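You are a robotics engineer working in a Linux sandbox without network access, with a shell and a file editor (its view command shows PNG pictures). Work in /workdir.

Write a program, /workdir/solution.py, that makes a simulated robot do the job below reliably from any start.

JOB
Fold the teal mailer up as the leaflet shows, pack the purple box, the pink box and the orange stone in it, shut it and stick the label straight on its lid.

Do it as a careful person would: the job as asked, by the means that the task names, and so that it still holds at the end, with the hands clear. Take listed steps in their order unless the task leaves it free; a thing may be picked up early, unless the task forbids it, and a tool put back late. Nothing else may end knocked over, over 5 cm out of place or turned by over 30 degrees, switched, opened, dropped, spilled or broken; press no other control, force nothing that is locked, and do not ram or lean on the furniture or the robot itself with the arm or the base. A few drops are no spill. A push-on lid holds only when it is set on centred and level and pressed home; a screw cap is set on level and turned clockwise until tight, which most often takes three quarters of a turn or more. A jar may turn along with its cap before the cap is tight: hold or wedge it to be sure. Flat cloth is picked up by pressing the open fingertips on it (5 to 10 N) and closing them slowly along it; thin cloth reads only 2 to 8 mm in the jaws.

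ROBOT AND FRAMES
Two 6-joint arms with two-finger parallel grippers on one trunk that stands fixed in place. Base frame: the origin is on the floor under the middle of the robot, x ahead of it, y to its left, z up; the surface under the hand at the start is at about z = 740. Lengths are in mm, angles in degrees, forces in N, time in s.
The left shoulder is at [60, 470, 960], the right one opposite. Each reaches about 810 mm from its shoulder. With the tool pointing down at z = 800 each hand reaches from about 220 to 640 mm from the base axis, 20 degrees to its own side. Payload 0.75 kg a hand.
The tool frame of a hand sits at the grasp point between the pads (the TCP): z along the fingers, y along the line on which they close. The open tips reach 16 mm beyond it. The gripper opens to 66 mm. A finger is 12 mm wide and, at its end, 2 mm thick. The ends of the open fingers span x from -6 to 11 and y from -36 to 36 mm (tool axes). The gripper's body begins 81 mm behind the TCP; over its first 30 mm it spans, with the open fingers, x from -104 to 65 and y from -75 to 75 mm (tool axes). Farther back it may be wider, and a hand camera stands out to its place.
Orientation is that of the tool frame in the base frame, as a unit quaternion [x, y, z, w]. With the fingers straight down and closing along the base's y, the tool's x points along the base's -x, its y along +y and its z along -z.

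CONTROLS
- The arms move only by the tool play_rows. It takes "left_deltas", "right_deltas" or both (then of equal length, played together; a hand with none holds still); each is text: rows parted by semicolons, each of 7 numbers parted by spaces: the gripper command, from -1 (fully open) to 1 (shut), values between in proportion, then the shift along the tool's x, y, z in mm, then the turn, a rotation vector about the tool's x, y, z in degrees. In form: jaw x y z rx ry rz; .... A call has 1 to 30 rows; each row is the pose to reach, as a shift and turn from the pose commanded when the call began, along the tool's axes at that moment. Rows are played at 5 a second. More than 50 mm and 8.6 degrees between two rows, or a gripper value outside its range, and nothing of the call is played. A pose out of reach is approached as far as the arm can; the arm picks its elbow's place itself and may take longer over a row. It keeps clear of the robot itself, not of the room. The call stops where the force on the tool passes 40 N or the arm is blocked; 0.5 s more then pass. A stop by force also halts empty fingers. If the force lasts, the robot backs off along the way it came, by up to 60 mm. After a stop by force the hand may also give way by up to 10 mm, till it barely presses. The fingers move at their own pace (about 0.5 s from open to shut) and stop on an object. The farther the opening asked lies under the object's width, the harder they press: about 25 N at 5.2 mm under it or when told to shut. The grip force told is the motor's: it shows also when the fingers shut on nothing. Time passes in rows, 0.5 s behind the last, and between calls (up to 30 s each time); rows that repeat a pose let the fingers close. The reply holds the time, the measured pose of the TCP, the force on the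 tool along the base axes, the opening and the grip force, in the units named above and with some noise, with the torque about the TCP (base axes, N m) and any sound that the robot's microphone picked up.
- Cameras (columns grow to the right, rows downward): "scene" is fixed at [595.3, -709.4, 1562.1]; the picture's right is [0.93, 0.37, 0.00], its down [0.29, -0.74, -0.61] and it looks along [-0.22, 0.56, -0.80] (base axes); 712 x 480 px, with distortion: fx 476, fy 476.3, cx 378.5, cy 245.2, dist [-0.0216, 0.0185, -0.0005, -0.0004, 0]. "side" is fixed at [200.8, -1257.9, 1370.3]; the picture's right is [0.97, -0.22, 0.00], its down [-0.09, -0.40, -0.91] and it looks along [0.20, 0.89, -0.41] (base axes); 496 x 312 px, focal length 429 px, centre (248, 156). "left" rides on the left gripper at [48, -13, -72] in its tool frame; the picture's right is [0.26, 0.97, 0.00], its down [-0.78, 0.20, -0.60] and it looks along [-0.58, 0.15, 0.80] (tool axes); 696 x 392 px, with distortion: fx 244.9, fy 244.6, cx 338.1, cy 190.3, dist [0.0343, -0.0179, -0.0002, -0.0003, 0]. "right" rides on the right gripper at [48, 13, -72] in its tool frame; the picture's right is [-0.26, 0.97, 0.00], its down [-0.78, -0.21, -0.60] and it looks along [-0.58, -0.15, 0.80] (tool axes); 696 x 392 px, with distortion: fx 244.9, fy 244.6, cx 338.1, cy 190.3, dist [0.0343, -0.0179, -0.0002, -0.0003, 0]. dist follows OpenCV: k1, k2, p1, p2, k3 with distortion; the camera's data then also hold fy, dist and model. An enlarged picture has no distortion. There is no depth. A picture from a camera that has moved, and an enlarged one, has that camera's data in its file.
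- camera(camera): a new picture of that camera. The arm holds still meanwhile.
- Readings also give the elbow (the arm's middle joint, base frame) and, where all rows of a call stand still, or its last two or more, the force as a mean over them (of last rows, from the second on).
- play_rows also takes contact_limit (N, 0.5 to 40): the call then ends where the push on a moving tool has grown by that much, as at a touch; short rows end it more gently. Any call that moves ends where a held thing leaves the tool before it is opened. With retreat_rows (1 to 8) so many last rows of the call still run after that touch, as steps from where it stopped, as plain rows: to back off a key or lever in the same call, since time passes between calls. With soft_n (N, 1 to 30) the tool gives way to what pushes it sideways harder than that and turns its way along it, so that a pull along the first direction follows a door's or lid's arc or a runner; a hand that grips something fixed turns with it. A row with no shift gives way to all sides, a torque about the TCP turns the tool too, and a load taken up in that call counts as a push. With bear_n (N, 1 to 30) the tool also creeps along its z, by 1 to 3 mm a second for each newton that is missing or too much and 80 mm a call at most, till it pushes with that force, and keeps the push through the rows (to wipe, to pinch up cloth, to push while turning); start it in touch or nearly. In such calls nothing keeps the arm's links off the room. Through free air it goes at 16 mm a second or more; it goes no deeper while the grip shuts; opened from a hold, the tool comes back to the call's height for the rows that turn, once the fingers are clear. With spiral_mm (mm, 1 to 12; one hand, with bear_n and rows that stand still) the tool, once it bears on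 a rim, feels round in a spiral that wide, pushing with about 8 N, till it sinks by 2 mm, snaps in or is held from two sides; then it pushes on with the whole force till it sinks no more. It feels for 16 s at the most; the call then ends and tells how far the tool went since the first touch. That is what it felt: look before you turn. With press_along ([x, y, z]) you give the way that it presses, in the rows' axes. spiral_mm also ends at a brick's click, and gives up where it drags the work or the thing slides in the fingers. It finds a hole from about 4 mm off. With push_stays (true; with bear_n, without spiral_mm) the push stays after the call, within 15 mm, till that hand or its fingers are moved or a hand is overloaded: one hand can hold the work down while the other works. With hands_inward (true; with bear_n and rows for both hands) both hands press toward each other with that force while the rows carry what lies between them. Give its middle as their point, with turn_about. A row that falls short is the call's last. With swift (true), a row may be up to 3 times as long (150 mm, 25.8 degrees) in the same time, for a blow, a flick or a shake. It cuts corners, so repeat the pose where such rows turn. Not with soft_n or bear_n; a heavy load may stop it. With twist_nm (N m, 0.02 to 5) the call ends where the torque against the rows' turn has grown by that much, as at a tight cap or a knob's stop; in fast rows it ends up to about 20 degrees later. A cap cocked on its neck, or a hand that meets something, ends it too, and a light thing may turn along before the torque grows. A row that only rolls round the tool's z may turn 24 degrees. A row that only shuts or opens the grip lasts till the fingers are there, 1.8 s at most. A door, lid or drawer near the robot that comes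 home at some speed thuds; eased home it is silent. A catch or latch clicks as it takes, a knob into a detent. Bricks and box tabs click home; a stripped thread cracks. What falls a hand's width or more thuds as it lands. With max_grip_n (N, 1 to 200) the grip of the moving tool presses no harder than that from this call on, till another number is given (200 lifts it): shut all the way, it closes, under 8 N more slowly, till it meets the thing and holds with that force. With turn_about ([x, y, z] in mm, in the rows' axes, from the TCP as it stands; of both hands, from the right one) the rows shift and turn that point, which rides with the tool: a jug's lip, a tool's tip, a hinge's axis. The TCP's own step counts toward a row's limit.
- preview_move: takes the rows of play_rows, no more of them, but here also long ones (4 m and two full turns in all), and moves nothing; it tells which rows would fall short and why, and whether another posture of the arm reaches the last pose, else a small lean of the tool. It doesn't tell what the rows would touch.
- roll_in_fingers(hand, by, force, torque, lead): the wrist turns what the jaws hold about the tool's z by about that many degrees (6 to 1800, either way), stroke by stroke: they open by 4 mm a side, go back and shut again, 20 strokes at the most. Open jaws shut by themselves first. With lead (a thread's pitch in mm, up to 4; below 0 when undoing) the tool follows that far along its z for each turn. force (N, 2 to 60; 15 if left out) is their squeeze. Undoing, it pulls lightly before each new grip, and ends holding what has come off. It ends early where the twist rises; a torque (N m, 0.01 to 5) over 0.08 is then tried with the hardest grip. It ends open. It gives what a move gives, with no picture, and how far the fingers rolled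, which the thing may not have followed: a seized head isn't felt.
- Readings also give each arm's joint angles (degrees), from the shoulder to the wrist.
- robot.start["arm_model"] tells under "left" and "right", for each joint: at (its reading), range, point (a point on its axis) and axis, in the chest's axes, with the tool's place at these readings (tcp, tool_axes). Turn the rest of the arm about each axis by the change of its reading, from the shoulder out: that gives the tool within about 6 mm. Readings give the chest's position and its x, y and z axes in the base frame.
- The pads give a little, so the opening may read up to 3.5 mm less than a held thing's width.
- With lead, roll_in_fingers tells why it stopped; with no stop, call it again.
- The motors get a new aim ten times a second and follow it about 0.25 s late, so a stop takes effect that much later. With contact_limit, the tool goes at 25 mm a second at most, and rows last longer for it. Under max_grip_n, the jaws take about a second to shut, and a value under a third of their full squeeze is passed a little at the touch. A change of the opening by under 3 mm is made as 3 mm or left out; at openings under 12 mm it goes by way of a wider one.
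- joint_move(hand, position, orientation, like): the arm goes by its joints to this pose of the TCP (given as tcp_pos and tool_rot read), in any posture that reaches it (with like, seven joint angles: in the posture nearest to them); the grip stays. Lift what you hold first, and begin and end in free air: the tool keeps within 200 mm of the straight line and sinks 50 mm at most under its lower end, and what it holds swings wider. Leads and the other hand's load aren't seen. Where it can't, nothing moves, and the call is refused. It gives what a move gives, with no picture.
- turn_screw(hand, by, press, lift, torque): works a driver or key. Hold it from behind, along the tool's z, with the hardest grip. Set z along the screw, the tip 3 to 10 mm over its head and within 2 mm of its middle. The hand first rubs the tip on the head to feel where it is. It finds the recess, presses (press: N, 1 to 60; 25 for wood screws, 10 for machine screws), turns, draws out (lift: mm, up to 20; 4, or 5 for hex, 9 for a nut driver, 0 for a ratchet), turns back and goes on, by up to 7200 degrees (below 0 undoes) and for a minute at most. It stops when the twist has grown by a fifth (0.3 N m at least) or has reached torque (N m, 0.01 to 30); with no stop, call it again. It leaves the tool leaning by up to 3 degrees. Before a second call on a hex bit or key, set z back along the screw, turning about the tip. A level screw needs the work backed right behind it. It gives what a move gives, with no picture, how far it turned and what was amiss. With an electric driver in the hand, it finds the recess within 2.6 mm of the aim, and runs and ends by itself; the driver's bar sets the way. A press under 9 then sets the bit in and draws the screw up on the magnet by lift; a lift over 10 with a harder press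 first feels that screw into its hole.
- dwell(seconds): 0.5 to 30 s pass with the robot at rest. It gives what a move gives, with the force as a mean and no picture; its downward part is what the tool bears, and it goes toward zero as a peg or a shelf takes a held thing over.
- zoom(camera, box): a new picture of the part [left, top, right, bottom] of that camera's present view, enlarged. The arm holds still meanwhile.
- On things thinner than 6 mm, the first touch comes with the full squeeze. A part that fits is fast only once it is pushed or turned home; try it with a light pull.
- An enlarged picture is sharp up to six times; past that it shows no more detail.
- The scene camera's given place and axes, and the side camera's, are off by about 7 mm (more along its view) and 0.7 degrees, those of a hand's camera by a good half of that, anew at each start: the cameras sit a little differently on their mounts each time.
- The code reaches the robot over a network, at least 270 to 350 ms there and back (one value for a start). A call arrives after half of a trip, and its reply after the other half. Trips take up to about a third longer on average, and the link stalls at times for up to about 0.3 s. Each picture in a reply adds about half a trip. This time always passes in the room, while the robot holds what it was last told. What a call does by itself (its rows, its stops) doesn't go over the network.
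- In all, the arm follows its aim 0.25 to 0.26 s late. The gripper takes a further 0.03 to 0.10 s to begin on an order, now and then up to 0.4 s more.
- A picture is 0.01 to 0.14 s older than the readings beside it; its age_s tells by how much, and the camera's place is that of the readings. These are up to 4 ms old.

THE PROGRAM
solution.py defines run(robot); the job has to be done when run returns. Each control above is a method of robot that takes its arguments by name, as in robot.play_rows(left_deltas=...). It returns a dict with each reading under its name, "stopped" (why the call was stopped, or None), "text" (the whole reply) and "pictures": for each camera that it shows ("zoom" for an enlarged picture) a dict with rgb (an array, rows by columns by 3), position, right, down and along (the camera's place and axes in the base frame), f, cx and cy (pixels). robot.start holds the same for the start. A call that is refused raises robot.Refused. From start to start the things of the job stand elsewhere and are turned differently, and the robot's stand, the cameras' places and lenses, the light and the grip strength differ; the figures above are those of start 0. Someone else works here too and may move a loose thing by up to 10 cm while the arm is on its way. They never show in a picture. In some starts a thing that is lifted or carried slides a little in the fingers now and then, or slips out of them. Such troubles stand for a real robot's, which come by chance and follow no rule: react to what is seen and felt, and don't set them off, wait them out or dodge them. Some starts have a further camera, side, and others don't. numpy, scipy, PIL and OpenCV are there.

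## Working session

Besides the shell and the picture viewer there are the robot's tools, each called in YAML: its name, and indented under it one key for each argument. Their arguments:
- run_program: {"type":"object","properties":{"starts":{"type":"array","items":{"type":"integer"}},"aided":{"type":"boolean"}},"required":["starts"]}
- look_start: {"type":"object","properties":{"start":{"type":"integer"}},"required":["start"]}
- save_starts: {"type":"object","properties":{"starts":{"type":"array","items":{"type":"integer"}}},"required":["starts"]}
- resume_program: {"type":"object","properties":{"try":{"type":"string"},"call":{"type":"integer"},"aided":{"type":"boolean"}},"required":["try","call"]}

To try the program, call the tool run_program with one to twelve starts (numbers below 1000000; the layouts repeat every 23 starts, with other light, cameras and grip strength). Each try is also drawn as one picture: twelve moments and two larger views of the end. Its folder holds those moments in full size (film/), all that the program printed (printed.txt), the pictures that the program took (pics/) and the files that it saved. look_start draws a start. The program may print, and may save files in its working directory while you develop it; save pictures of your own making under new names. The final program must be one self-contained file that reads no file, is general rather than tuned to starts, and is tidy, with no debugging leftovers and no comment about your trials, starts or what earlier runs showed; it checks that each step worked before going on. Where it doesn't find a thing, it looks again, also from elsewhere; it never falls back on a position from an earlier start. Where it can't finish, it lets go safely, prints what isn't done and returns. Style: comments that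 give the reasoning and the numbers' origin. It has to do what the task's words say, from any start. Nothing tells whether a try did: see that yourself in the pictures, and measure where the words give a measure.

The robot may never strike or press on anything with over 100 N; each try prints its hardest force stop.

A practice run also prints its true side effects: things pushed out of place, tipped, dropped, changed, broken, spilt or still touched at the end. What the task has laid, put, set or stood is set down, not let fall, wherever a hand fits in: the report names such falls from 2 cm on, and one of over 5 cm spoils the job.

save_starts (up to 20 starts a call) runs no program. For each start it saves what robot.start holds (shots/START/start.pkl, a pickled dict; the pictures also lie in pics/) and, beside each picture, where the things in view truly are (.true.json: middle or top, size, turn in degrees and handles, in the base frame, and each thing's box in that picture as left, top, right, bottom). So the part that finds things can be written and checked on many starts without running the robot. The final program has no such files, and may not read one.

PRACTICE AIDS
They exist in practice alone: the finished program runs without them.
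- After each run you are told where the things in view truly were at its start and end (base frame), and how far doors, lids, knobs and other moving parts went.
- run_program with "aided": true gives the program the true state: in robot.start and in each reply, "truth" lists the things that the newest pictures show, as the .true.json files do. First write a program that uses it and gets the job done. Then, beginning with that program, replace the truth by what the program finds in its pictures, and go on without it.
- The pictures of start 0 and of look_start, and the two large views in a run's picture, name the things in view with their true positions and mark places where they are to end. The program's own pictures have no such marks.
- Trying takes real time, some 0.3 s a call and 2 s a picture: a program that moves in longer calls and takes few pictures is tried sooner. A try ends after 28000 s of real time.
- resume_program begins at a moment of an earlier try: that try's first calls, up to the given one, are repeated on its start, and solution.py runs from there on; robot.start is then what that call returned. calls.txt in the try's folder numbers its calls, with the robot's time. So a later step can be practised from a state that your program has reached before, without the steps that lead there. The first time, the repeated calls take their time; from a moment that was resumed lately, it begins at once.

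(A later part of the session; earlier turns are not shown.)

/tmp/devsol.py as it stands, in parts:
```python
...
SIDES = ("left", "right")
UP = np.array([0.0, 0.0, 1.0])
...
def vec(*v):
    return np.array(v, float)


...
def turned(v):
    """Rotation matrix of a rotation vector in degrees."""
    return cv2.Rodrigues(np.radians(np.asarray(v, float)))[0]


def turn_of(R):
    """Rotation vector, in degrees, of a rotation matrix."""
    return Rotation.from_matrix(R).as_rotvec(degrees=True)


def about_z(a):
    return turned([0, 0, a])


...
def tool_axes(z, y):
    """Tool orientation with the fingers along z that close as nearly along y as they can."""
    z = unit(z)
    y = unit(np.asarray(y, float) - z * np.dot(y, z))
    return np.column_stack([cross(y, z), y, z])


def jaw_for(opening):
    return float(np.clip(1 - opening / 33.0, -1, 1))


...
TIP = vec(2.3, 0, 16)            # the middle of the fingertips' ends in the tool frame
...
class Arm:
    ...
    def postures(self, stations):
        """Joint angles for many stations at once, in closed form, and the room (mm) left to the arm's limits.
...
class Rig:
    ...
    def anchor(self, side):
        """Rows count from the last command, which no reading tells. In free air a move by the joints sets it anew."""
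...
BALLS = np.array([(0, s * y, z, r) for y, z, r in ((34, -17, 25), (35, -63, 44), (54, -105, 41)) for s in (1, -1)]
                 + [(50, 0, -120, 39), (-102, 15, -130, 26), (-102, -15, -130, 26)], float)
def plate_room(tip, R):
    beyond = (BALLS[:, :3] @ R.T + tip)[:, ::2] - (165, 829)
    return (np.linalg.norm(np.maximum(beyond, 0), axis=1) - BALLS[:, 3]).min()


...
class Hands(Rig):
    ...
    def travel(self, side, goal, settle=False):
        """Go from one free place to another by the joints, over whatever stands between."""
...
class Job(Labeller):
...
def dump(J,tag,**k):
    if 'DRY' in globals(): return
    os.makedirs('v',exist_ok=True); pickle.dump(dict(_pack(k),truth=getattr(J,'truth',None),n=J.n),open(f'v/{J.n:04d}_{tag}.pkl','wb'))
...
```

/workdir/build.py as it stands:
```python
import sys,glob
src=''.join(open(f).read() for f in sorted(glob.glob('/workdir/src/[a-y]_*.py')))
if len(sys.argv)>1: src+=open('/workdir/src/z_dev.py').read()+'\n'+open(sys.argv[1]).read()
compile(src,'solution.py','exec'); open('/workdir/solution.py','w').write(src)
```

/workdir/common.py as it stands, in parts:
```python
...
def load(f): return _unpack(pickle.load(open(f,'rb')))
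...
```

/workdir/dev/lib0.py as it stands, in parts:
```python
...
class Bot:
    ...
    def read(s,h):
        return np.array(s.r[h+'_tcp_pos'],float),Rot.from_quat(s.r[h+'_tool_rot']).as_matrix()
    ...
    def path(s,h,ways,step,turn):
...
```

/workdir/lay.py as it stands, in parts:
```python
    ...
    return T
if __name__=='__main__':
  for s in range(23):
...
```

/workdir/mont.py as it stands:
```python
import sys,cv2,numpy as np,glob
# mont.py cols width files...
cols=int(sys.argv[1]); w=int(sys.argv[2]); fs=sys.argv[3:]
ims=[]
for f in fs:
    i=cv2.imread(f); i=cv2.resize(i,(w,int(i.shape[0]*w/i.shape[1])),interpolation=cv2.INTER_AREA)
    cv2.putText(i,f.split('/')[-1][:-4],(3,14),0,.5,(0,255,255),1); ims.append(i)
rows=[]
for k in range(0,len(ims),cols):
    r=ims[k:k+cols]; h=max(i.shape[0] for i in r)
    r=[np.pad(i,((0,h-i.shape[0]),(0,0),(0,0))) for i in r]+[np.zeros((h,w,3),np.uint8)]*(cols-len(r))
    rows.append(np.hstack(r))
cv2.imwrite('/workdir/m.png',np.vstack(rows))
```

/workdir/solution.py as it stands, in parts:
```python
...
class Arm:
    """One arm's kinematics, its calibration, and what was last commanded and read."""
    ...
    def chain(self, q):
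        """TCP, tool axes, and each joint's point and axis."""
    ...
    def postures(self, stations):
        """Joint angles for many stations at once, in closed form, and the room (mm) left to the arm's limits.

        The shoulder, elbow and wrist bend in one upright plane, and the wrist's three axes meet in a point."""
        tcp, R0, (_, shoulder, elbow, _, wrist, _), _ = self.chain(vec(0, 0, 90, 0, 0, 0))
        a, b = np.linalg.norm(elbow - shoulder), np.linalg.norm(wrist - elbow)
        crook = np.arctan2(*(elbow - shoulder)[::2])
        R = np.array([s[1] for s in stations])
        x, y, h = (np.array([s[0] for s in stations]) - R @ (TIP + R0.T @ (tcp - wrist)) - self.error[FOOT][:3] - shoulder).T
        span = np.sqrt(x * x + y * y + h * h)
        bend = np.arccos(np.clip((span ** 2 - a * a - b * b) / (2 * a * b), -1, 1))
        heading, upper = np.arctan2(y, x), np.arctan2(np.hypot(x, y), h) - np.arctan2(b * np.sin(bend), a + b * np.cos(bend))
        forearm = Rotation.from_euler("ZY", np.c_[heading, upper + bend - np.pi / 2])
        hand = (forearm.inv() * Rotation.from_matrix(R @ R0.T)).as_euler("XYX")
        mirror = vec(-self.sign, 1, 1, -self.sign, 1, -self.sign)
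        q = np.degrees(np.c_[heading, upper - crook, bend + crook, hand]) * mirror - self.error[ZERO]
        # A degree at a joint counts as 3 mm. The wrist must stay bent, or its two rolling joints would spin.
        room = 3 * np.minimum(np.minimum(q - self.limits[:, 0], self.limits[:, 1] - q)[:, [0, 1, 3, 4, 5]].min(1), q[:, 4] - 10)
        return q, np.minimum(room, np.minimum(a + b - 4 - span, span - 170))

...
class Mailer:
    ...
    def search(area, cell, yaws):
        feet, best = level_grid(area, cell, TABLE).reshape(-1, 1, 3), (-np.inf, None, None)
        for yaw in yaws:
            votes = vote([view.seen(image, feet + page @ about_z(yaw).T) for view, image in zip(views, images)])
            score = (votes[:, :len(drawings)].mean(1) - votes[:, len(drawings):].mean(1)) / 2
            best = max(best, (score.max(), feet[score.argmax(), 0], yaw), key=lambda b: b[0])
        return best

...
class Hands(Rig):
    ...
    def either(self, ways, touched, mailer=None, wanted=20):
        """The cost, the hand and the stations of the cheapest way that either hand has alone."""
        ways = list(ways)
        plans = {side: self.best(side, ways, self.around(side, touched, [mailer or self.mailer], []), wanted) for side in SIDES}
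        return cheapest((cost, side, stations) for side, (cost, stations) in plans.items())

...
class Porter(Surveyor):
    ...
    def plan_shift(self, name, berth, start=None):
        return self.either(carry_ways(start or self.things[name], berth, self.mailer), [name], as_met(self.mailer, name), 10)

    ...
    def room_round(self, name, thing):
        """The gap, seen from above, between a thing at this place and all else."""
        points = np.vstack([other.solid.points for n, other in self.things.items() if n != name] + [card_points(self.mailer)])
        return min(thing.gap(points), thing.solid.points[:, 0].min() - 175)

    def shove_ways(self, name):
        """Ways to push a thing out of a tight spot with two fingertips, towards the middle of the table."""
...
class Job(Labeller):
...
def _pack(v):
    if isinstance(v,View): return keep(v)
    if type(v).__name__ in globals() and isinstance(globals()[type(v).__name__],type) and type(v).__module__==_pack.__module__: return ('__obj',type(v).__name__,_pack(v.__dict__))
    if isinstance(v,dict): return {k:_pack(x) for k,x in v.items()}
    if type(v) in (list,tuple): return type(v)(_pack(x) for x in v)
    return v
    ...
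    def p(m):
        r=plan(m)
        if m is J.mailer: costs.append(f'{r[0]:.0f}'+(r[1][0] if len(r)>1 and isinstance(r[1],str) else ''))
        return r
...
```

```bash
cd /workdir && cp cand_158.py solution.py; cat runs/171_start142/log.txt; ls runs/171_start142; python3 mont.py 2 700 runs/171_start142/z_scene.png runs/171_start142/c_*.png
```

```text
t: 860.6
left_tcp_pos: [298.4, 396.0, 1016.5]
left_tool_rot: [-0.015, 1.0, -0.027, -0.005]
left_ft_force: [-2.3, 0.1, -0.3]
left_wrist_torque: [0.01, -0.08, 0.0]
left_opening: 66.1
left_gripper_force: 0.1
left_joint angles: [14.7, -20.3, 0.0, 119.1, 3.2, 80.9, 15.9]
left_elbow: [12.9, 482.0, 1262.2]
right_tcp_pos: [234.8, -395.8, 761.0]
right_tool_rot: [0.071, 0.995, 0.012, -0.072]
right_ft_force: [1.5, 1.4, -1.9]
right_wrist_torque: [-0.02, 0.11, 0.06]
right_opening: 0.0
right_gripper_force: 0.1
right_joint angles: [18.3, 11.3, 0.0, 149.9, 10.1, 26.3, 17.1]
right_elbow: [171.1, -433.1, 1243.0]
right joints allow a turn about the tool's z of: [120.0, -170.0]
chest position: [-0.1, -0.1, 959.8]
chest axes: [[1.0, 0.0, 0.0], [0.0, 1.0, 0.0], [0.0, 0.0, 1.0]]
stops so far: 1, the hardest at 40 N
stopped in row 15 (right hand): the force on the tool passed its limit at 40 N (the readings are from after the stop); the commanded pose is now the measured one
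c_right.png
c_scene.png
c_side.png
calls.txt
film
film.png
log.txt
pics
printed.txt
solution.py
z_scene.png
```

View /workdir/m.png

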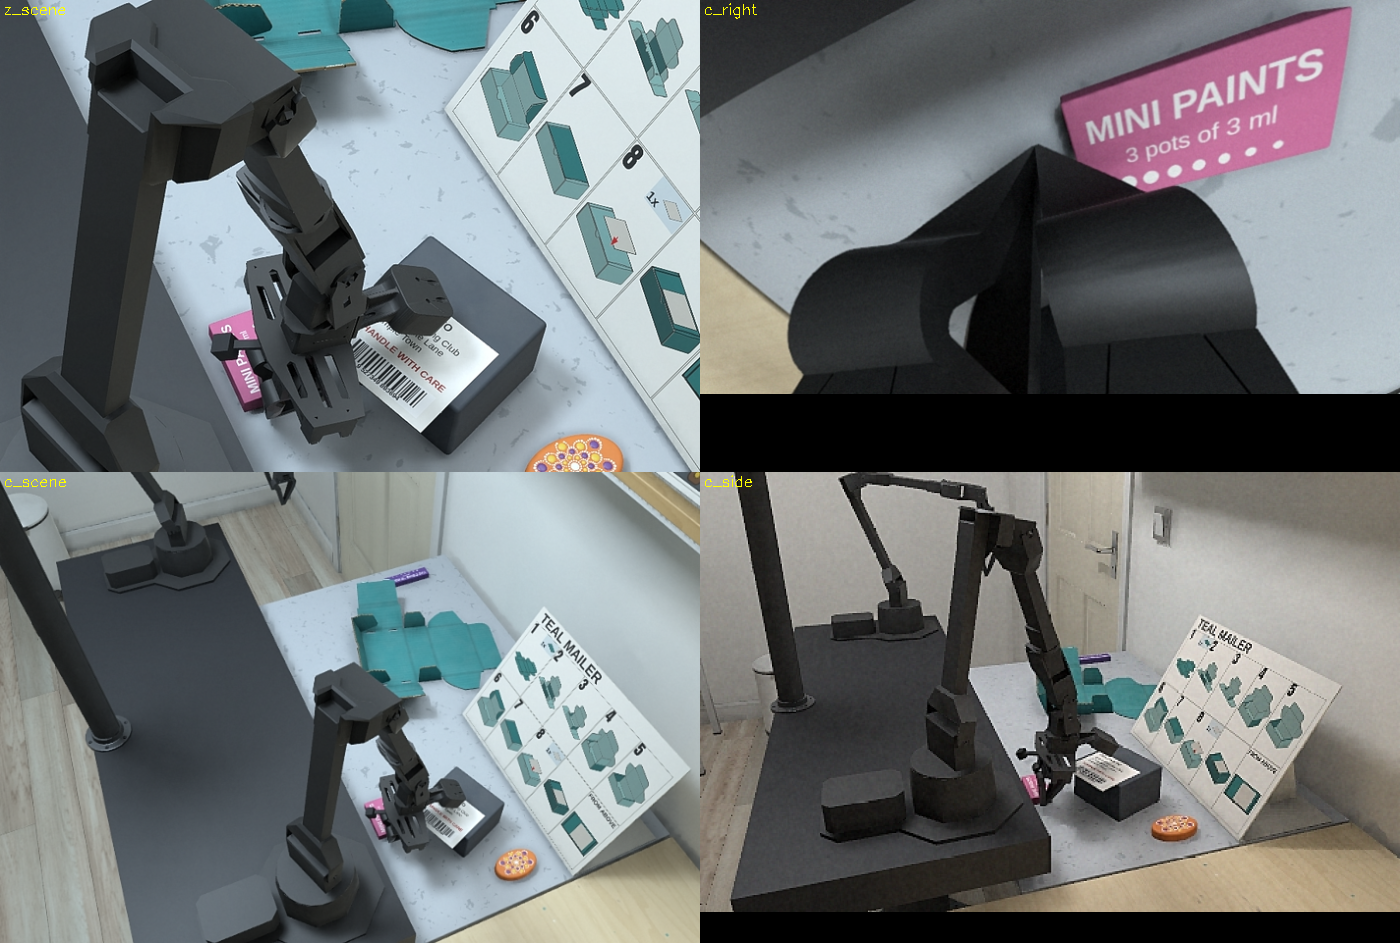

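```bash
cd /workdir && cat > x.py <<'E'
def run(robot):
    J=Job(robot); rng=np.random.default_rng(0); out=[]
    for s in SIDES: J.anchor(s)
    for side,N in (('right',330),('left',90)):
        a=J.arms[side]
        for roll0 in (-120,0,120):
            base=(vec(340,400*a.sign,950),tool_axes(-UP,vec(0,1,0))@about_z(roll0),jaw_for(40))
            J.travel(side,base); J.anchor(side)
            tcp0,R0=a.command; n=0
            while n<N//3:
                R=turned(np.r_[rng.normal(0,15,2),0])@base[1]@about_z(rng.uniform(-65,65))
                tip=vec(rng.uniform(170,290),a.sign*rng.uniform(300,580),rng.uniform(745,1020))
                q,room=a.postures([(tip,R,0)])
                if room[0]<5 or plate_room(tip,R)<8 or abs(q[0][5]-a.q[5])>130: continue
                balls=BALLS[:,:3]@R.T+tip
                if (np.linalg.norm((balls-a.points[1])[:,:2],axis=1)-BALLS[:,3]).min()>125: continue
                tcp=tip-R@TIP
                row=' '.join(f'{v:.2f}' for v in np.r_[a.jaw,R0.T@(tcp-tcp0),turn_of(R0.T@R)])
                t=robot.preview_move(**{side+'_deltas':row})['text']; n+=1
                out.append((side,tip,R,q[0],t))
    pickle.dump((out,{s:(a.points,a.axes,a.home) for s,a in J.arms.items()}),open('prev.pkl','wb'))
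E
python3 build.py x.py
```

```text
(no output)
```

run_program:
  starts: [142]
  aided: true

```text
start 142: the program ran to its end; ended at 185 s after 434 calls; force stops 0; side effects: none; picture: runs/172_start142/film.png
truly, at the start (base frame, mm): teal mailer middle [301.0, -17.0, 741.0], turned -107.0 degrees; purple box middle [244.0, 231.0, 748.0], turned 1.0 degrees; teal mailer inside top [305.0, -19.0, 743.0], turned -107.0 degrees; pink box middle [230.0, -417.0, 748.0], turned 86.0 degrees; orange stone middle [429.0, -262.0, 749.0], turned 146.0 degrees; label middle [331.0, -420.0, 815.0], turned -68.0 degrees; teal mailer front wall middle [224.0, 6.0, 741.0], turned to -0.0 degrees (shut 90.0, open 0.0); teal mailer back wall middle [380.0, -41.0, 741.0], turned to -0.0 degrees (shut 90.0, open 0.0); teal mailer right outer wall middle [266.0, -135.0, 741.0], turned to -0.0 degrees (shut 90.0, open 0.0); teal mailer right front ear middle [192.0, -102.0, 741.0], turned to -0.0 degrees (shut 90.0, open 0.0); teal mailer left outer wall middle [337.0, 100.0, 741.0], turned to -0.0 degrees (shut 90.0, open 0.0); teal mailer right back ear middle [345.0, -149.0, 741.0], turned to 0.0 degrees (shut 90.0, open 0.0); teal mailer left front ear middle [258.0, 114.0, 741.0], turned to -0.0 degrees (shut 90.0, open 0.0); teal mailer right wall top middle [256.0, -165.0, 741.0], turned to 0.0 degrees (shut 90.0, open 0.0); teal mailer left back ear middle [411.0, 67.0, 741.0], turned to 0.0 degrees (shut 90.0, open 0.0); teal mailer left wall top middle [347.0, 131.0, 741.0], turned to 0.0 degrees (shut 90.0, open 0.0)
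truly, at the end (base frame, mm): teal mailer middle [301.0, -17.0, 741.0], turned -107.0 degrees; purple box middle [244.0, 231.0, 748.0], turned 1.0 degrees; teal mailer inside top [305.0, -19.0, 743.0], turned -107.0 degrees; pink box middle [230.0, -417.0, 748.0], turned 86.0 degrees; orange stone middle [429.0, -262.0, 749.0], turned 146.0 degrees; label middle [331.0, -420.0, 815.0], turned -68.0 degrees; label feeder middle [365.0, -407.0, 777.0], turned -68.0 degrees; mailer leaflet middle [601.0, -383.0, 873.0], turned -89.0 degrees; teal mailer right inner wall middle [247.0, -196.0, 741.0], turned to 0.0 degrees (shut 90.0, open 0.0); teal mailer left inner wall middle [356.0, 161.0, 741.0], turned to 0.0 degrees (shut 90.0, open 0.0); teal mailer right wall top middle [256.0, -165.0, 741.0], turned to 0.0 degrees (shut 90.0, open 0.0); teal mailer right back ear middle [345.0, -149.0, 741.0], turned to 0.0 degrees (shut 90.0, open 0.0); teal mailer right lid wing middle [426.0, -164.0, 741.0], turned to 0.0 degrees (shut 90.0, open 0.0); teal mailer left wall top middle [347.0, 131.0, 741.0], turned to 0.0 degrees (shut 90.0, open 0.0); teal mailer right outer wall middle [266.0, -135.0, 741.0], turned to -0.0 degrees (shut 90.0, open 0.0); teal mailer left front ear middle [258.0, 114.0, 741.0], turned to -0.0 degrees (shut 90.0, open 0.0)
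truly, parts that move: teal mailer front wall turns from 90 (shut) to 0 (open) degrees: -0 at the start, -0 to -0 on the way, -0 at the end; teal mailer back wall turns from 90 (shut) to 0 (open) degrees: -0 at the start, -0 to -0 on the way, -0 at the end; teal mailer right outer wall turns from 90 (shut) to 0 (open) degrees: -0 at the start, -0 to -0 on the way, -0 at the end; teal mailer right front ear turns from 90 (shut) to 0 (open) degrees: -0 at the start, -0 to -0 on the way, -0 at the end; teal mailer left outer wall turns from 90 (shut) to 0 (open) degrees: -0 at the start, -0 to -0 on the way, -0 at the end; teal mailer right back ear turns from 90 (shut) to 0 (open) degrees: 0 at the start, 0 to 0 on the way, 0 at the end; teal mailer left front ear turns from 90 (shut) to 0 (open) degrees: -0 at the start, -0 to -0 on the way, -0 at the end; teal mailer right wall top turns from 90 (shut) to 0 (open) degrees: 0 at the start, 0 to 0 on the way, 0 at the end
```

```bash
cd /workdir && cp cand_158.py solution.py; cat > /tmp/foot.py <<'E'
import pickle,re,numpy as np,collections,sys
sys.path.insert(0,'/workdir')
import cand_169 as S
from scipy.optimize import minimize, differential_evolution
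out,arms=pickle.load(open('/workdir/runs/172_start142/prev.pkl','rb'))
print(collections.Counter(re.sub(r'[-\d.]+','#',o[4])[:110] for o in out).most_common(8))
st=pickle.load(open('/workdir/shots/22/start.pkl','rb'))
A={s:S.Arm(s,st) for s in S.SIDES}
print(A['right'].points)
D=[]
for side,tip,R,q,t in out:
    ok='every row' in t
    if not ok and 'body' not in t: continue
    m=re.search(r'short by ([\d.]+) mm and ([\d.]+)',t)
    pts=A[side].chain(q)[2]
    D.append((ok,tip,R,pts,float(m[1]) if m else 0,side,q))
pickle.dump(D,open('/tmp/footD.pkl','wb'))
ok=np.array([d[0] for d in D]); print(len(D),ok.sum())
B=np.array([S.BALLS[:,:3]@d[2].T+d[1] for d in D]); sh=np.array([d[3][1] for d in D]); el=np.array([d[3][2] for d in D])
rad=np.linalg.norm((B-sh[:,None])[...,:2],axis=2)-S.BALLS[:,3]
g=rad.min(1); k=rad.argmin(1)
for lo in range(0,130,10):
    m=(g>=lo)&(g<lo+10); print(lo,m.sum(),(~ok[m]).sum())
for i in np.argsort(-g):
    if not ok[i] and g[i]>55: print('bad',g[i].round(),k[i],B[i,k[i],2].round(),D[i][4],D[i][6].round(),round(S.plate_room(D[i][1],D[i][2])))
E
python3 /tmp/foot.py | head -90
```

```text
[('every row is in reach', 412), ("right hand would fall short: row # (row #: the arm would meet the robot's body; short by # mm and # degrees; n", 5), ("left hand would fall short: row # (row #: the arm would meet the robot's body; short by # mm and # degrees; no", 3)]
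[[  60.  -470.1  911.8]
 [  60.  -470.1  959.8]
 [  78.1 -459.  1264.9]
 [ 248.2 -355.  1248.5]
 [ 333.2 -303.  1240.3]
 [ 331.9 -303.7 1135.6]]
420 412
0 3 0
10 12 0
20 7 0
30 11 1
40 25 1
50 21 0
60 42 2
70 35 0
80 51 1
90 52 0
100 68 0
110 72 0
120 18 0
bad 82.0 7 884.0 16.0 [   0.    4.  153.  -47.   28. -130.] 29
bad 68.0 6 988.0 9.0 [ 39. -29. 155.  -7.  59. -30.] 25
bad 65.0 5 967.0 4.0 [  27.  -27.  154.    3.   59. -124.] 24
```

```bash
cd /workdir && cat >> /tmp/foot.py <<'E'
print(A['right'].limits)
span=np.array([np.linalg.norm(d[3][4]-d[3][1]) for d in D])
for i in np.argsort(span)[:45]: print(ok[i],span[i].round(),D[i][4],D[i][6].round(),g[i].round())
print('bad spans',span[~ok].round())
E
python3 /tmp/foot.py | tail -54
```

```text
bad 68.0 6 988.0 9.0 [ 39. -29. 155.  -7.  59. -30.] 25
bad 65.0 5 967.0 4.0 [  27.  -27.  154.    3.   59. -124.] 24
[[-172.  172.]
 [-101.   67.]
 [   5.  175.]
 [-172.  172.]
 [-102.  123.]
 [-172.  172.]]
True 177.0 0 [ 13. -30. 157.  35.  47. -75.] 87.0
True 177.0 0 [ -7. -30. 157.  13.  31.  60.] 94.0
True 177.0 0 [ 15. -26. 157.  22.  40. -57.] 89.0
True 178.0 0 [-38. -53. 157.   3.  59.  30.] 39.0
True 179.0 0 [ -37.  -27.  157.   34.   54. -155.] 72.0
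False 179.0 8.0 [   8.  -48.  157.   -4.   60. -159.] -3.0
True 179.0 0 [-13.  -3. 157.  28.  19.  98.] 112.0
True 180.0 0 [ -3. -14. 157. -23.  36.  81.] 91.0
True 180.0 0 [ 13. -37. 157. -13.  43. 121.] 74.0
True 181.0 0 [-16. -24. 156. -12.  35. -62.] 87.0
True 182.0 0 [ 51. -42. 156. -28.  61. 111.] 45.0
True 182.0 0 [  32.  -19.  156.  -19.   35. -115.] 86.0
True 183.0 0 [ 73. -31. 156. -45.  52. -42.] 84.0
True 183.0 0 [-12.  -3. 156. -17.  19. 133.] 109.0
True 183.0 0 [  6.  -7. 156.  27.  22. -65.] 119.0
False 184.0 23.0 [ 12. -29. 156.   1.  61.  73.] 39.0
True 185.0 0 [ 10. -39. 156.  10.  57. -67.] 58.0
True 186.0 0 [  6. -63. 156. -15.  70.  81.] 14.0
True 186.0 0 [ -1.  11. 156. -68.  24.  57.] 108.0
True 186.0 0 [  -1.  -49.  155.  -18.   59. -141.] 12.0
True 186.0 0 [ 50. -52. 155. -35.  51.  19.] 64.0
True 187.0 0 [ 35. -54. 155.   2.  58. -33.] 44.0
False 187.0 10.0 [ -5. -35. 155. -10.  62. -54.] 44.0
True 188.0 0 [ -7. -22. 155.  49.  45. -41.] 101.0
False 188.0 4.0 [  9. -47. 155.  24.  68. 147.] -7.0
True 188.0 0 [-23. -25. 155.  33.  68. -24.] 56.0
False 188.0 6.0 [ 58. -63. 155. -32.  93. 134.] -13.0
True 189.0 0 [ 19.   6. 155.  19.  18.  -7.] 102.0
True 189.0 0 [-27. -34. 155.  -9.  43.  91.] 78.0
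True 189.0 0 [-43. -15. 155.  38.  41.  37.] 96.0
False 191.0 9.0 [ 39. -29. 155.  -7.  59. -30.] 68.0
True 191.0 0 [ 13. -30. 155. -39.  57.  43.] 74.0
True 192.0 0 [  6. -57. 154.  -5.  61. -96.] 31.0
True 192.0 0 [ 73. -13. 154. -41.  52. -72.] 95.0
True 193.0 0 [-56. -35. 154.  31.  77.  76.] 42.0
True 194.0 0 [ 50. -53. 154.  -8.  53. -70.] 53.0
True 194.0 0 [ 17. -26. 154.  -9.  37.  80.] 98.0
True 195.0 0 [ 37. -31. 154.   3.  52. -83.] 64.0
True 195.0 0 [-14. -20. 154.  28.  58.  72.] 69.0
True 195.0 0 [ -7. -38. 154.  27.  73. 153.] 6.0
False 195.0 4.0 [  27.  -27.  154.    3.   59. -124.] 65.0
True 196.0 0 [-19.   6. 154. -33.  14. 139.] 121.0
True 198.0 0 [ 46. -56. 153. -10.  58. -86.] 40.0
True 198.0 0 [ 64. -59. 153. -26.  84.   6.] 7.0
True 199.0 0 [-13.   2. 153. -26.  25. -44.] 109.0
bad spans [179. 191. 187. 188. 184. 188. 195. 200.]
```

```bash
cd /workdir && cat > /tmp/foot2.py <<'E'
import pickle,numpy as np,sys
sys.path.insert(0,'/workdir')
import cand_169 as S
D=pickle.load(open('/tmp/footD.pkl','rb'))
st=pickle.load(open('/workdir/shots/22/start.pkl','rb')); a=S.Arm('right',st)
q=np.array([17,-14,155,-16,46,-145.]); t,R,pts,_=a.chain(q); D.append((False,t+R@S.TIP,R,pts,0.1,'right',q))
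ok=np.array([d[0] for d in D])
B=np.array([S.BALLS[:,:3]@d[2].T+d[1] for d in D]); sh=np.array([d[3][1] for d in D]); el=np.array([d[3][2] for d in D])
def seg(P,a,b):
    d=(b-a)[:,None]; f=np.clip(((P-a[:,None])*d).sum(2)/(d*d).sum(2),0,1); return np.linalg.norm(P-a[:,None]-f[...,None]*d,axis=2)-S.BALLS[:,3]
up=seg(B,sh,el); col=seg(B,sh-[0,0,130],sh)
g=np.minimum(up.min(1),col.min(1))
for i in np.argsort(g)[:50]: print(ok[i],'up',up[i].min().round(),up[i].argmin(),'col',col[i].min().round(),col[i].argmin(),'z',B[i,col[i].argmin(),2].round(),D[i][4],D[i][6].round(),round(S.plate_room(D[i][1],D[i][2])))
print(g[~ok].round())
E
python3 /tmp/foot2.py
```

```text
False up 18.0 7 col 24.0 7 z 1004.0 8.0 [   8.  -48.  157.   -4.   60. -159.] 65
False up 22.0 8 col 33.0 7 z 1008.0 4.0 [  9. -47. 155.  24.  68. 147.] 72
False up 24.0 4 col 29.0 2 z 997.0 6.0 [ 58. -63. 155. -32.  93. 134.] 104
True up 28.0 7 col 39.0 7 z 1017.0 0 [ -7. -38. 154.  27.  73. 153.] 59
True up 29.0 7 col 30.0 7 z 1002.0 0 [  -1.  -49.  155.  -18.   59. -141.] 86
True up 39.0 7 col 58.0 7 z 1037.0 0 [   3.  -40.  152.    5.   71. -166.] 63
False up 39.0 5 col 39.0 5 z 970.0 23.0 [ 12. -29. 156.   1.  61.  73.] 26
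True up 41.0 5 col 41.0 5 z 1020.0 0 [  6. -63. 156. -15.  70.  81.] 90
False up 43.0 7 col 43.0 7 z 953.0 0.1 [  17.  -14.  155.  -16.   46. -145.] 30
True up 45.0 3 col 45.0 3 z 1006.0 0 [ 32. -53. 150. -18.  83.  91.] 108
False up 46.0 4 col 46.0 4 z 978.0 10.0 [ -5. -35. 155. -10.  62. -54.] 38
True up 46.0 5 col 46.0 5 z 1028.0 0 [ 23. -59. 152. -14.  72. 110.] 98
True up 48.0 2 col 48.0 2 z 991.0 0 [ 64. -59. 153. -26.  84.   6.] 96
True up 49.0 4 col 49.0 4 z 1013.0 0 [  6. -57. 154.  -5.  61. -96.] 87
True up 50.0 4 col 50.0 4 z 989.0 0 [ 51. -42. 156. -28.  61. 111.] 62
True up 50.0 3 col 50.0 3 z 1012.0 0 [ 39. -56. 148. -14.  80. 101.] 114
True up 51.0 5 col 52.0 5 z 1036.0 0 [ 19. -64. 152. -26.  75. 109.] 114
True up 51.0 7 col 63.0 2 z 1000.0 0 [  21.  -48.  152.  -19.   82. -126.] 86
True up 52.0 2 col 52.0 2 z 1002.0 0 [ -34.  -42.  147.   20.   87. -136.] 106
True up 54.0 6 col 54.0 6 z 1011.0 0 [-38. -53. 157.   3.  59.  30.] 63
True up 54.0 4 col 57.0 4 z 1011.0 0 [-56. -35. 154.  31.  77.  76.] 81
True up 56.0 3 col 56.0 3 z 1011.0 0 [-64. -47. 146.  23.  91.  14.] 116
True up 57.0 2 col 57.0 2 z 988.0 0 [ -43.  -46.  150.   13.   73. -108.] 89
True up 58.0 4 col 61.0 2 z 968.0 0 [ -81.  -17.  151.   30.   84. -102.] 47
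True up 58.0 3 col 58.0 3 z 1008.0 0 [-64. -38. 147.  24.  88.  65.] 112
True up 59.0 2 col 59.0 2 z 1026.0 0 [ -63.  -52.  147.   34.   97. -155.] 135
True up 59.0 8 col 64.0 8 z 1018.0 0 [ 41. -33. 148.   6.  59. 160.] 66
True up 59.0 5 col 59.0 5 z 1018.0 0 [ 46. -56. 153. -10.  58. -86.] 95
True up 60.0 5 col 60.0 5 z 1023.0 0 [  6. -46. 150. -11.  69.  99.] 86
True up 60.0 6 col 61.0 6 z 991.0 0 [-23. -25. 155.  33.  68. -24.] 32
True up 61.0 4 col 61.0 4 z 985.0 0 [ 10. -39. 156.  10.  57. -67.] 46
True up 63.0 2 col 63.0 2 z 1029.0 0 [ -33.  -53.  144.   16.   87. -139.] 131
True up 63.0 3 col 63.0 3 z 967.0 0 [ 32. -28. 148. -14.  75. 104.] 69
True up 63.0 6 col 63.0 6 z 1019.0 0 [ 35. -54. 155.   2.  58. -33.] 79
True up 64.0 2 col 64.0 2 z 987.0 0 [ 27. -33. 146. -10.  78.  87.] 87
True up 65.0 3 col 65.0 3 z 1006.0 0 [-29. -35. 143.  11.  85.  63.] 108
True up 65.0 4 col 65.0 4 z 970.0 0 [ 37. -31. 154.   3.  52. -83.] 30
False up 65.0 5 col 65.0 5 z 967.0 4.0 [  27.  -27.  154.    3.   59. -124.] 24
True up 65.0 4 col 65.0 4 z 1009.0 0 [ 50. -53. 154.  -8.  53. -70.] 86
True up 66.0 2 col 66.0 2 z 1026.0 0 [   7.  -62.  147.   15.   75. -101.] 130
True up 67.0 6 col 67.0 6 z 990.0 0 [-40. -24. 152.  20.  66. -28.] 27
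True up 67.0 3 col 67.0 3 z 959.0 0 [ -4. -24. 147.   4.  75.  50.] 60
True up 68.0 3 col 68.0 3 z 1005.0 0 [  7. -44. 145.   8.  76.  92.] 105
True up 69.0 3 col 69.0 3 z 972.0 0 [ 34. -37. 149.  -1.  72. -41.] 72
True up 69.0 1 col 69.0 1 z 985.0 0 [ -2. -29. 137.   1.  93.  69.] 115
True up 69.0 5 col 70.0 5 z 1004.0 0 [-48. -33. 150.  21.  67.  81.] 68
True up 69.0 4 col 69.0 4 z 1006.0 0 [ 64. -40. 151. -25.  63. -58.] 77
True up 69.0 5 col 69.0 5 z 962.0 0 [-14. -20. 154.  28.  58.  72.] 30
True up 70.0 3 col 70.0 3 z 1012.0 0 [ 26. -56. 149.  -8.  76.  38.] 113
True up 71.0 7 col 100.0 7 z 1074.0 0 [   2.  -36.  142.   -7.   78. -160.] 107
[18. 72. 46. 22. 39. 24. 65. 82. 43.]
```

```bash
cd /workdir && cat > /tmp/pocket.py <<'E'
import sys,pickle,os,itertools
os.chdir('/tmp')
src=open('/workdir/solution_dev.py').read()
from multiprocessing import Pool
def job(args):
    variant,ck=args
    s=src
    old="np.minimum(a + b - 4 - span, span - 170))"
    assert old in s
    if variant==1: s=s.replace(old,"np.minimum(a + b - 4 - span, 3*(span - 202)))")
    if variant==2: s=s.replace(old,"np.minimum(a + b - 4 - span, span - 202))")
    G={'DRY':1,'__name__':'dry'}; exec(s,G)
    class R: start=G['START0'](); Refused=RuntimeError
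    J=G['restore'](R,ck); np=G['np']; out=''
    for x,y in itertools.product((222,235,255),(-520,-470,-420,-380,-340,-300)):
        o=''
        for yaw in (0,45,88,135):
            th=G['Thing']((x,y,748),yaw,J.things['pink box'].size); J.things['pink box']=th
            if J.room_round('pink box',th)<0: o+='    x    '; continue
            c=J.plan_shift('pink box',th)[0]
            d=J.either(J.shove_ways('pink box'),['pink box'],wanted=10)[0] if not np.isfinite(c) else np.nan
            o+=f'{c:4.0f}{d:5.0f}'.replace('nan','   ')
        out+=f'{x} {y} {o}\n'
    return out
if __name__=='__main__':
    for ck in ('170_start142/ck_f.pkl','170_start137/ck_f.pkl'):
        r=Pool(3).map(job,[(v,ck) for v in (0,1,2)])
        for rows in zip(*[x.splitlines() for x in r]): print(rows[0],'|',rows[1][9:],'|',rows[2][9:])
        print()
E
python3 build.py x.py; cp solution.py solution_dev.py; cp cand_158.py solution.py; nproc; time python3 /tmp/pocket.py
```

```text
2
222 -520    3       27      inf  -51   5      |    7       27      inf  -21   5      |    7       36      inf  -13   5     
222 -470    4       44      inf  -66 inf  inf |   50      inf  inf inf  inf inf  inf |   51      inf  inf inf  inf inf  inf
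222 -420    9      inf  inf inf  -56 inf  inf |   14      inf  inf inf  inf inf  inf |   28      inf  inf inf  inf inf  inf
222 -380    3      inf  inf inf  -55 inf  inf |    3      inf  inf inf  inf inf  inf |    7      inf  inf inf  inf inf  inf
222 -340    3        7      inf   -7  27      |    9        7      inf   -0  27      |    9        7      inf   -0  27     
222 -300    2        5      inf  -32  13      |    2        5      inf  -32  13      |    2        5      inf  -32  13     
235 -520    2        8      inf  -45   3      |    2        8      inf  -45   3      |    6       19      inf  -42   3     
235 -470    8       33      inf  -58 inf  inf |   29      inf  inf inf  -27 inf  inf |   38      inf  inf inf  -14 inf  inf
235 -420    9      inf  inf inf  -39 inf  inf |   22      inf  inf inf  -26 inf  inf |   33      inf  inf inf  -15 inf  inf
235 -380     x     inf  inf inf  -65    x     |     x     inf  inf inf  inf    x     |     x     inf  inf inf  inf    x    
235 -340    9        7      inf  -44   9      |    9        7      inf  -44   9      |    9        7      inf  -38   9     
235 -300    2        3      inf  -33   9      |    2        3      inf  -33   9      |    2        3      inf  -33   9     
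255 -520    1        3       20        7      |    7        3       20        7      |    9        6       20        7     
255 -470   43       26       33      inf   -8 |  inf  inf inf   -6  33      inf   -8 |  inf  inf inf   -6  33      inf   -7
255 -420     x        x        x        x     |     x        x        x        x     |     x        x        x        x    
255 -380     x        x        x        x     |     x        x        x        x     |     x        x        x        x    
255 -340   31       27       21        3      |   31       27       21        3      |   31       27       21        3     
255 -300    1        1       18        3      |    1        1       18        3      |    1        1       18        3     

222 -520    3       13      inf  -73   6      |    3       13      inf  -73   6      |    3       14      inf  -66   6     
222 -470    3       27      inf  -73   7      |    3       27      inf  inf   7      |    3       35      inf  inf   7     
222 -420    3      inf  inf inf  -72  37      |    6      inf  inf inf  inf  37      |   11      inf  inf inf  inf  37     
222 -380    3      inf  inf inf  -62 inf  inf |    3      inf  inf inf  inf inf  inf |    6      inf  inf inf  inf inf  inf
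222 -340    3      inf  inf inf  -58 inf  inf |    3      inf  inf inf  -56 inf  inf |    3      inf  inf inf  -41 inf  inf
222 -300    3       10      inf  -54  27      |    3       10      inf  -54  27      |    3       10      inf  -53  27     
235 -520    1        7      inf -108   3      |    1        7      inf -108   3      |    3        8      inf -108   3     
235 -470    1        8      inf  -83   3      |    1        8      inf  -83   3      |    8       14      inf  -75   3     
235 -420    4       25      inf  -81 inf  inf |    4       25      inf  -77 inf  inf |    8       25      inf  -67 inf  inf
235 -380    3      inf  inf inf  -81 inf  inf |    3      inf  inf inf  -79 inf  inf |    3      inf  inf inf  -77 inf  inf
235 -340    3      inf  inf inf  -77 inf  inf |    3      inf  inf inf  -77 inf  inf |    3      inf  inf inf  -73 inf  inf
235 -300    2       16      inf  -78  22      |    2       16      inf  -77  22      |    2       16      inf  -75  22     
255 -520    1        3       21        2      |    1        3       21        2      |    1        5       24        2     
255 -470    3        3       21        2      |    6        3       21        2      |   11        5       29        3     
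255 -420    2        9       32      inf  -13 |    8        9       32      inf  -13 |    9       12       45      inf  -10
255 -380    1      inf  inf inf  -45 inf  inf |    1      inf  inf inf  -44 inf  inf |    7      inf  inf inf  -39 inf  inf
255 -340    1      inf  inf inf  -46 inf  inf |    1      inf  inf inf  -46 inf  inf |    1      inf  inf inf  -44 inf  inf
255 -300    1       33       23        3      |    1       33       23        3      |    1       33       23        3     

real	1m56.891s
user	3m43.650s
sys	0m0.640s
```

```bash
cd /workdir && cat > x.py <<'E'
def run(robot):
    J=Job(robot); rng=np.random.default_rng(1); out=[]
    for s in SIDES: J.anchor(s)
    for side,N in (('right',540),):
        a=J.arms[side]
        for roll0 in (-120,0,120):
            base=(vec(340,400*a.sign,950),tool_axes(-UP,vec(0,1,0))@about_z(roll0),jaw_for(40))
            J.travel(side,base); J.anchor(side)
            tcp0,R0=a.command; n=0
            while n<N//3:
                R=turned(np.r_[rng.normal(0,15,2),0])@base[1]@about_z(rng.uniform(-65,65))
                tip=vec(rng.uniform(150,270),a.sign*rng.uniform(320,580),rng.uniform(745,900))
                if plate_room(tip,R)<5: continue
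                balls=BALLS[:,:3]@R.T+tip
                if (np.hypot(np.linalg.norm((balls-a.points[1])[:,:2],axis=1),np.maximum(0,balls[:,2]-930))-BALLS[:,3]).min()>rng.choice([70,85,105]): continue
                q,room=a.postures([(tip,R,0)])
                if room[0]<1 or abs(q[0][5]-a.q[5])>130: continue
                tcp=tip-R@TIP
                row=' '.join(f'{v:.2f}' for v in np.r_[a.jaw,R0.T@(tcp-tcp0),turn_of(R0.T@R)])
                t=robot.preview_move(**{side+'_deltas':row})['text']; n+=1
                out.append((side,tip,R,q[0],t))
    pickle.dump((out,None),open('prev.pkl','wb'))
E
python3 build.py x.py
```

```text
(no output)
```

run_program:
  starts: [142]
  aided: true

```text
start 142: the program ran to its end; ended at 208 s after 548 calls; force stops 0; side effects: none; picture: runs/173_start142/film.png
truly, at the start (base frame, mm): teal mailer middle [301.0, -17.0, 741.0], turned -107.0 degrees; purple box middle [244.0, 231.0, 748.0], turned 1.0 degrees; teal mailer inside top [305.0, -19.0, 743.0], turned -107.0 degrees; pink box middle [230.0, -417.0, 748.0], turned 86.0 degrees; orange stone middle [429.0, -262.0, 749.0], turned 146.0 degrees; label middle [331.0, -420.0, 815.0], turned -68.0 degrees; teal mailer front wall middle [224.0, 6.0, 741.0], turned to -0.0 degrees (shut 90.0, open 0.0); teal mailer back wall middle [380.0, -41.0, 741.0], turned to -0.0 degrees (shut 90.0, open 0.0); teal mailer right outer wall middle [266.0, -135.0, 741.0], turned to -0.0 degrees (shut 90.0, open 0.0); teal mailer right front ear middle [192.0, -102.0, 741.0], turned to -0.0 degrees (shut 90.0, open 0.0); teal mailer left outer wall middle [337.0, 100.0, 741.0], turned to -0.0 degrees (shut 90.0, open 0.0); teal mailer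 right back ear middle [345.0, -149.0, 741.0], turned to 0.0 degrees (shut 90.0, open 0.0); teal mailer left front ear middle [258.0, 114.0, 741.0], turned to -0.0 degrees (shut 90.0, open 0.0); teal mailer right wall top middle [256.0, -165.0, 741.0], turned to 0.0 degrees (shut 90.0, open 0.0); teal mailer left back ear middle [411.0, 67.0, 741.0], turned to 0.0 degrees (shut 90.0, open 0.0); teal mailer left wall top middle [347.0, 131.0, 741.0], turned to 0.0 degrees (shut 90.0, open 0.0)
truly, at the end (base frame, mm): teal mailer middle [301.0, -17.0, 741.0], turned -107.0 degrees; purple box middle [244.0, 231.0, 748.0], turned 1.0 degrees; teal mailer inside top [305.0, -19.0, 743.0], turned -107.0 degrees; pink box middle [230.0, -417.0, 748.0], turned 86.0 degrees; orange stone middle [429.0, -262.0, 749.0], turned 146.0 degrees; label middle [331.0, -420.0, 815.0], turned -68.0 degrees; label feeder middle [365.0, -407.0, 777.0], turned -68.0 degrees; teal mailer front wall middle [224.0, 6.0, 741.0], turned to -0.0 degrees (shut 90.0, open 0.0); teal mailer back wall middle [380.0, -41.0, 741.0], turned to -0.0 degrees (shut 90.0, open 0.0); teal mailer right outer wall middle [266.0, -135.0, 741.0], turned to -0.0 degrees (shut 90.0, open 0.0); teal mailer right front ear middle [192.0, -102.0, 741.0], turned to -0.0 degrees (shut 90.0, open 0.0); teal mailer left outer wall middle [337.0, 100.0, 741.0], turned to -0.0 degrees (shut 90.0, open 0.0); teal mailer right back ear middle [345.0, -149.0, 741.0], turned to 0.0 degrees (shut 90.0, open 0.0); teal mailer left front ear middle [258.0, 114.0, 741.0], turned to -0.0 degrees (shut 90.0, open 0.0); teal mailer right wall top middle [256.0, -165.0, 741.0], turned to 0.0 degrees (shut 90.0, open 0.0); teal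 mailer left back ear middle [411.0, 67.0, 741.0], turned to 0.0 degrees (shut 90.0, open 0.0)
truly, parts that move: teal mailer front wall turns from 90 (shut) to 0 (open) degrees: -0 at the start, -0 to -0 on the way, -0 at the end; teal mailer back wall turns from 90 (shut) to 0 (open) degrees: -0 at the start, -0 to -0 on the way, -0 at the end; teal mailer right outer wall turns from 90 (shut) to 0 (open) degrees: -0 at the start, -0 to -0 on the way, -0 at the end; teal mailer right front ear turns from 90 (shut) to 0 (open) degrees: -0 at the start, -0 to -0 on the way, -0 at the end; teal mailer left outer wall turns from 90 (shut) to 0 (open) degrees: -0 at the start, -0 to -0 on the way, -0 at the end; teal mailer right back ear turns from 90 (shut) to 0 (open) degrees: 0 at the start, 0 to 0 on the way, 0 at the end; teal mailer left front ear turns from 90 (shut) to 0 (open) degrees: -0 at the start, -0 to -0 on the way, -0 at the end; teal mailer right wall top turns from 90 (shut) to 0 (open) degrees: 0 at the start, 0 to 0 on the way, 0 at the end
```

```bash
cd /workdir && cp cand_158.py solution.py; cat > /tmp/foot3.py <<'E'
import pickle,re,numpy as np,collections,sys
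sys.path.insert(0,'/workdir')
import cand_169 as S
from scipy.optimize import differential_evolution
out=sum((pickle.load(open(f'/workdir/runs/{r}_start142/prev.pkl','rb'))[0] for r in (172,173)),[])
st=pickle.load(open('/workdir/shots/22/start.pkl','rb'))
A={s:S.Arm(s,st) for s in S.SIDES}
D=[]
for side,tip,R,q,t in out:
    ok='every row' in t
    if not ok and 'body' not in t: print(t[:150]); continue
    m=re.search(r'short by ([\d.]+) mm and ([\d.]+)',t)
    D.append((ok,tip,R,A[side].chain(q)[2],float(m[1]) if m else 0,side,q))
ok=np.array([d[0] for d in D]); print(len(D),(~ok).sum())
B=np.array([S.BALLS[:,:3]@d[2].T+d[1] for d in D]); sh=np.array([d[3][1] for d in D]); el=np.array([d[3][2] for d in D])
rad=np.linalg.norm((B-sh[:,None])[...,:2],axis=2); Z=B[...,2]; r=S.BALLS[:,3]
d=(el-sh)[:,None]; f=np.clip(((B-sh[:,None])*d).sum(2)/(d*d).sum(2),0,1); up=np.linalg.norm(B-sh[:,None]-f[...,None]*d,axis=2)-r
def cyl(R0,z): return np.hypot(np.maximum(rad-R0,0),np.maximum(Z-z,0))-r
def model(p): return np.minimum((cyl(p[0],p[1])-p[2]).min(1),(up-p[3]).min(1))
def loss(p): g=model(p); return (np.maximum(0,np.where(ok,-g,g)+1)**1*np.where(ok,1,3)).sum()
res=differential_evolution(loss,[(0,120),(830,1000),(0,100),(0,50)],seed=0,tol=1e-4); print(res.x,res.fun)
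g=model(res.x); print('bad gaps',np.sort(g[~ok]).round()); print('ok gaps',np.sort(g[ok])[:60].round())
c=cyl(*res.x[:2])-res.x[2]
for i in np.argsort(-g):
    if not ok[i] and g[i]>-3: k=c[i].argmin(); print(g[i].round(),k,rad[i,k].round(),Z[i,k].round(),D[i][4],D[i][6].round(),round(S.plate_room(D[i][1],D[i][2])))
import matplotlib; matplotlib.use('Agg'); import matplotlib.pyplot as P
fig,ax=P.subplots(1,4,figsize=(16,5))
for a,ks in zip(ax,((2,3),(4,5),(6,),(7,8))):
    for k in ks: a.plot(rad[ok,k],Z[ok,k],'g.',ms=2)
    for i in np.where(~ok)[0]:
        k=c[i].argmin()
        if k in ks: a.plot(rad[i,k],Z[i,k],'r.')
    a.set_xlim(40,180); a.set_ylim(820,1050); a.set_title(str(ks))
P.tight_layout(); P.savefig('/workdir/m.png',dpi=70)
E
python3 /tmp/foot3.py
```

```text
960 167
[1.11153458e-02 8.40366608e+02 9.84540536e+01 2.82037777e+01] 445.89493018858946
bad gaps [-45. -36. -34. -34. -33. -33. -33. -33. -30. -30. -29. -29. -29. -27.
 -27. -27. -26. -26. -25. -25. -25. -25. -24. -24. -24. -23. -23. -23.
 -23. -23. -22. -22. -21. -21. -21. -21. -20. -20. -20. -20. -19. -19.
 -19. -19. -19. -19. -18. -18. -18. -18. -18. -17. -17. -17. -17. -17.
 -16. -16. -16. -16. -16. -16. -16. -15. -15. -15. -15. -15. -15. -15.
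 -15. -14. -14. -14. -13. -13. -13. -12. -12. -12. -12. -12. -12. -12.
 -12. -12. -11. -11. -11. -11. -11. -11. -11. -11. -11. -11. -11. -11.
 -10. -10. -10. -10. -10.  -9.  -9.  -9.  -9.  -8.  -8.  -8.  -8.  -8.
  -8.  -8.  -8.  -7.  -7.  -7.  -7.  -7.  -7.  -6.  -6.  -6.  -6.  -6.
  -6.  -6.  -6.  -5.  -5.  -5.  -5.  -5.  -4.  -4.  -4.  -4.  -4.  -4.
  -3.  -3.  -3.  -3.  -3.  -2.  -2.  -1.  -1.  -1.  -1.  -1.  -0.   0.
   0.   0.   1.   1.   2.   3.   3.   3.   6.   7.   8.   8.   9.]
ok gaps [-13. -11. -11. -10.  -9.  -8.  -8.  -8.  -8.  -7.  -6.  -6.  -6.  -6.
  -6.  -6.  -5.  -5.  -5.  -4.  -4.  -4.  -4.  -3.  -3.  -3.  -3.  -3.
  -3.  -3.  -2.  -2.  -2.  -2.  -1.  -1.  -1.  -0.  -0.  -0.  -0.  -0.
  -0.  -0.  -0.   0.   0.   0.   0.   0.   0.   0.   0.   1.   1.   1.
   1.   1.   1.   1.]
9.0 0 117.0 902.0 11.0 [ -4. -30. 150.  -7.  75.  23.] 49
8.0 8 124.0 888.0 4.0 [-14.   5. 153.  26.  36. 102.] 8
8.0 0 104.0 920.0 4.0 [ 16. -29. 148.   1.  77. -25.] 61
7.0 1 123.0 882.0 6.0 [-41. -24. 151.  11.  67.  -6.] 28
6.0 7 104.0 919.0 4.0 [  20.   -4.  154.   -7.   32. -138.] 24
3.0 7 119.0 887.0 8.0 [  22.   10.  150.    0.   26. -150.] 30
3.0 1 101.0 916.0 11.0 [-26. -36. 151.   2.  72.  34.] 62
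3.0 2 116.0 928.0 5.0 [   0.  -34.  158.  -11.   56. -121.] 28
2.0 8 120.0 882.0 9.0 [-17.  15. 146.  40.  45. 107.] 14
1.0 1 116.0 887.0 27.0 [-54.   2. 138.   8.  79.  36.] 22
1.0 0 97.0 918.0 5.0 [ -68.  -30.  152.   23.   75. -109.] 54
0.0 7 95.0 922.0 5.0 [   0.    3.  151.  -15.   38. -153.] 29
0.0 0 119.0 872.0 3.0 [ -3. -30. 156. -18.  60.   2.] 20
0.0 2 120.0 918.0 5.0 [  35.  -34.  158.    8.   54. -150.] 18
-0.0 8 113.0 892.0 23.0 [-28.  11. 148.  23.  35. 129.] 28
-1.0 3 125.0 908.0 7.0 [-60. -17. 153.  18.  55.  87.] 7
-1.0 2 128.0 952.0 4.0 [ -27.  -45.  157.    1.   58. -158.] 53
-1.0 8 82.0 933.0 9.0 [-33. -10. 155.  40.  48. 116.] 47
-1.0 1 100.0 911.0 6.0 [-47. -47. 156.   9.  67.  34.] 57
-1.0 0 119.0 867.0 10.0 [  5.  -6. 145.   9.  77. 160.] 16
-2.0 8 88.0 926.0 15.0 [-23.  -3. 153.   8.  36. 154.] 23
-2.0 0 105.0 901.0 4.0 [ -44.  -25.  149.    5.   67. -101.] 43
-3.0 1 114.0 879.0 8.0 [-41. -20. 150.  10.  64.  29.] 25
-3.0 1 104.0 902.0 8.0 [ 24. -13. 144.   8.  74.  61.] 31Traceback (most recent call last):
  File "/tmp/foot3.py", line 26, in <module>
    import matplotlib; matplotlib.use('Agg'); import matplotlib.pyplot as P
    ^^^^^^^^^^^^^^^^^
ModuleNotFoundError: No module named 'matplotlib'
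```

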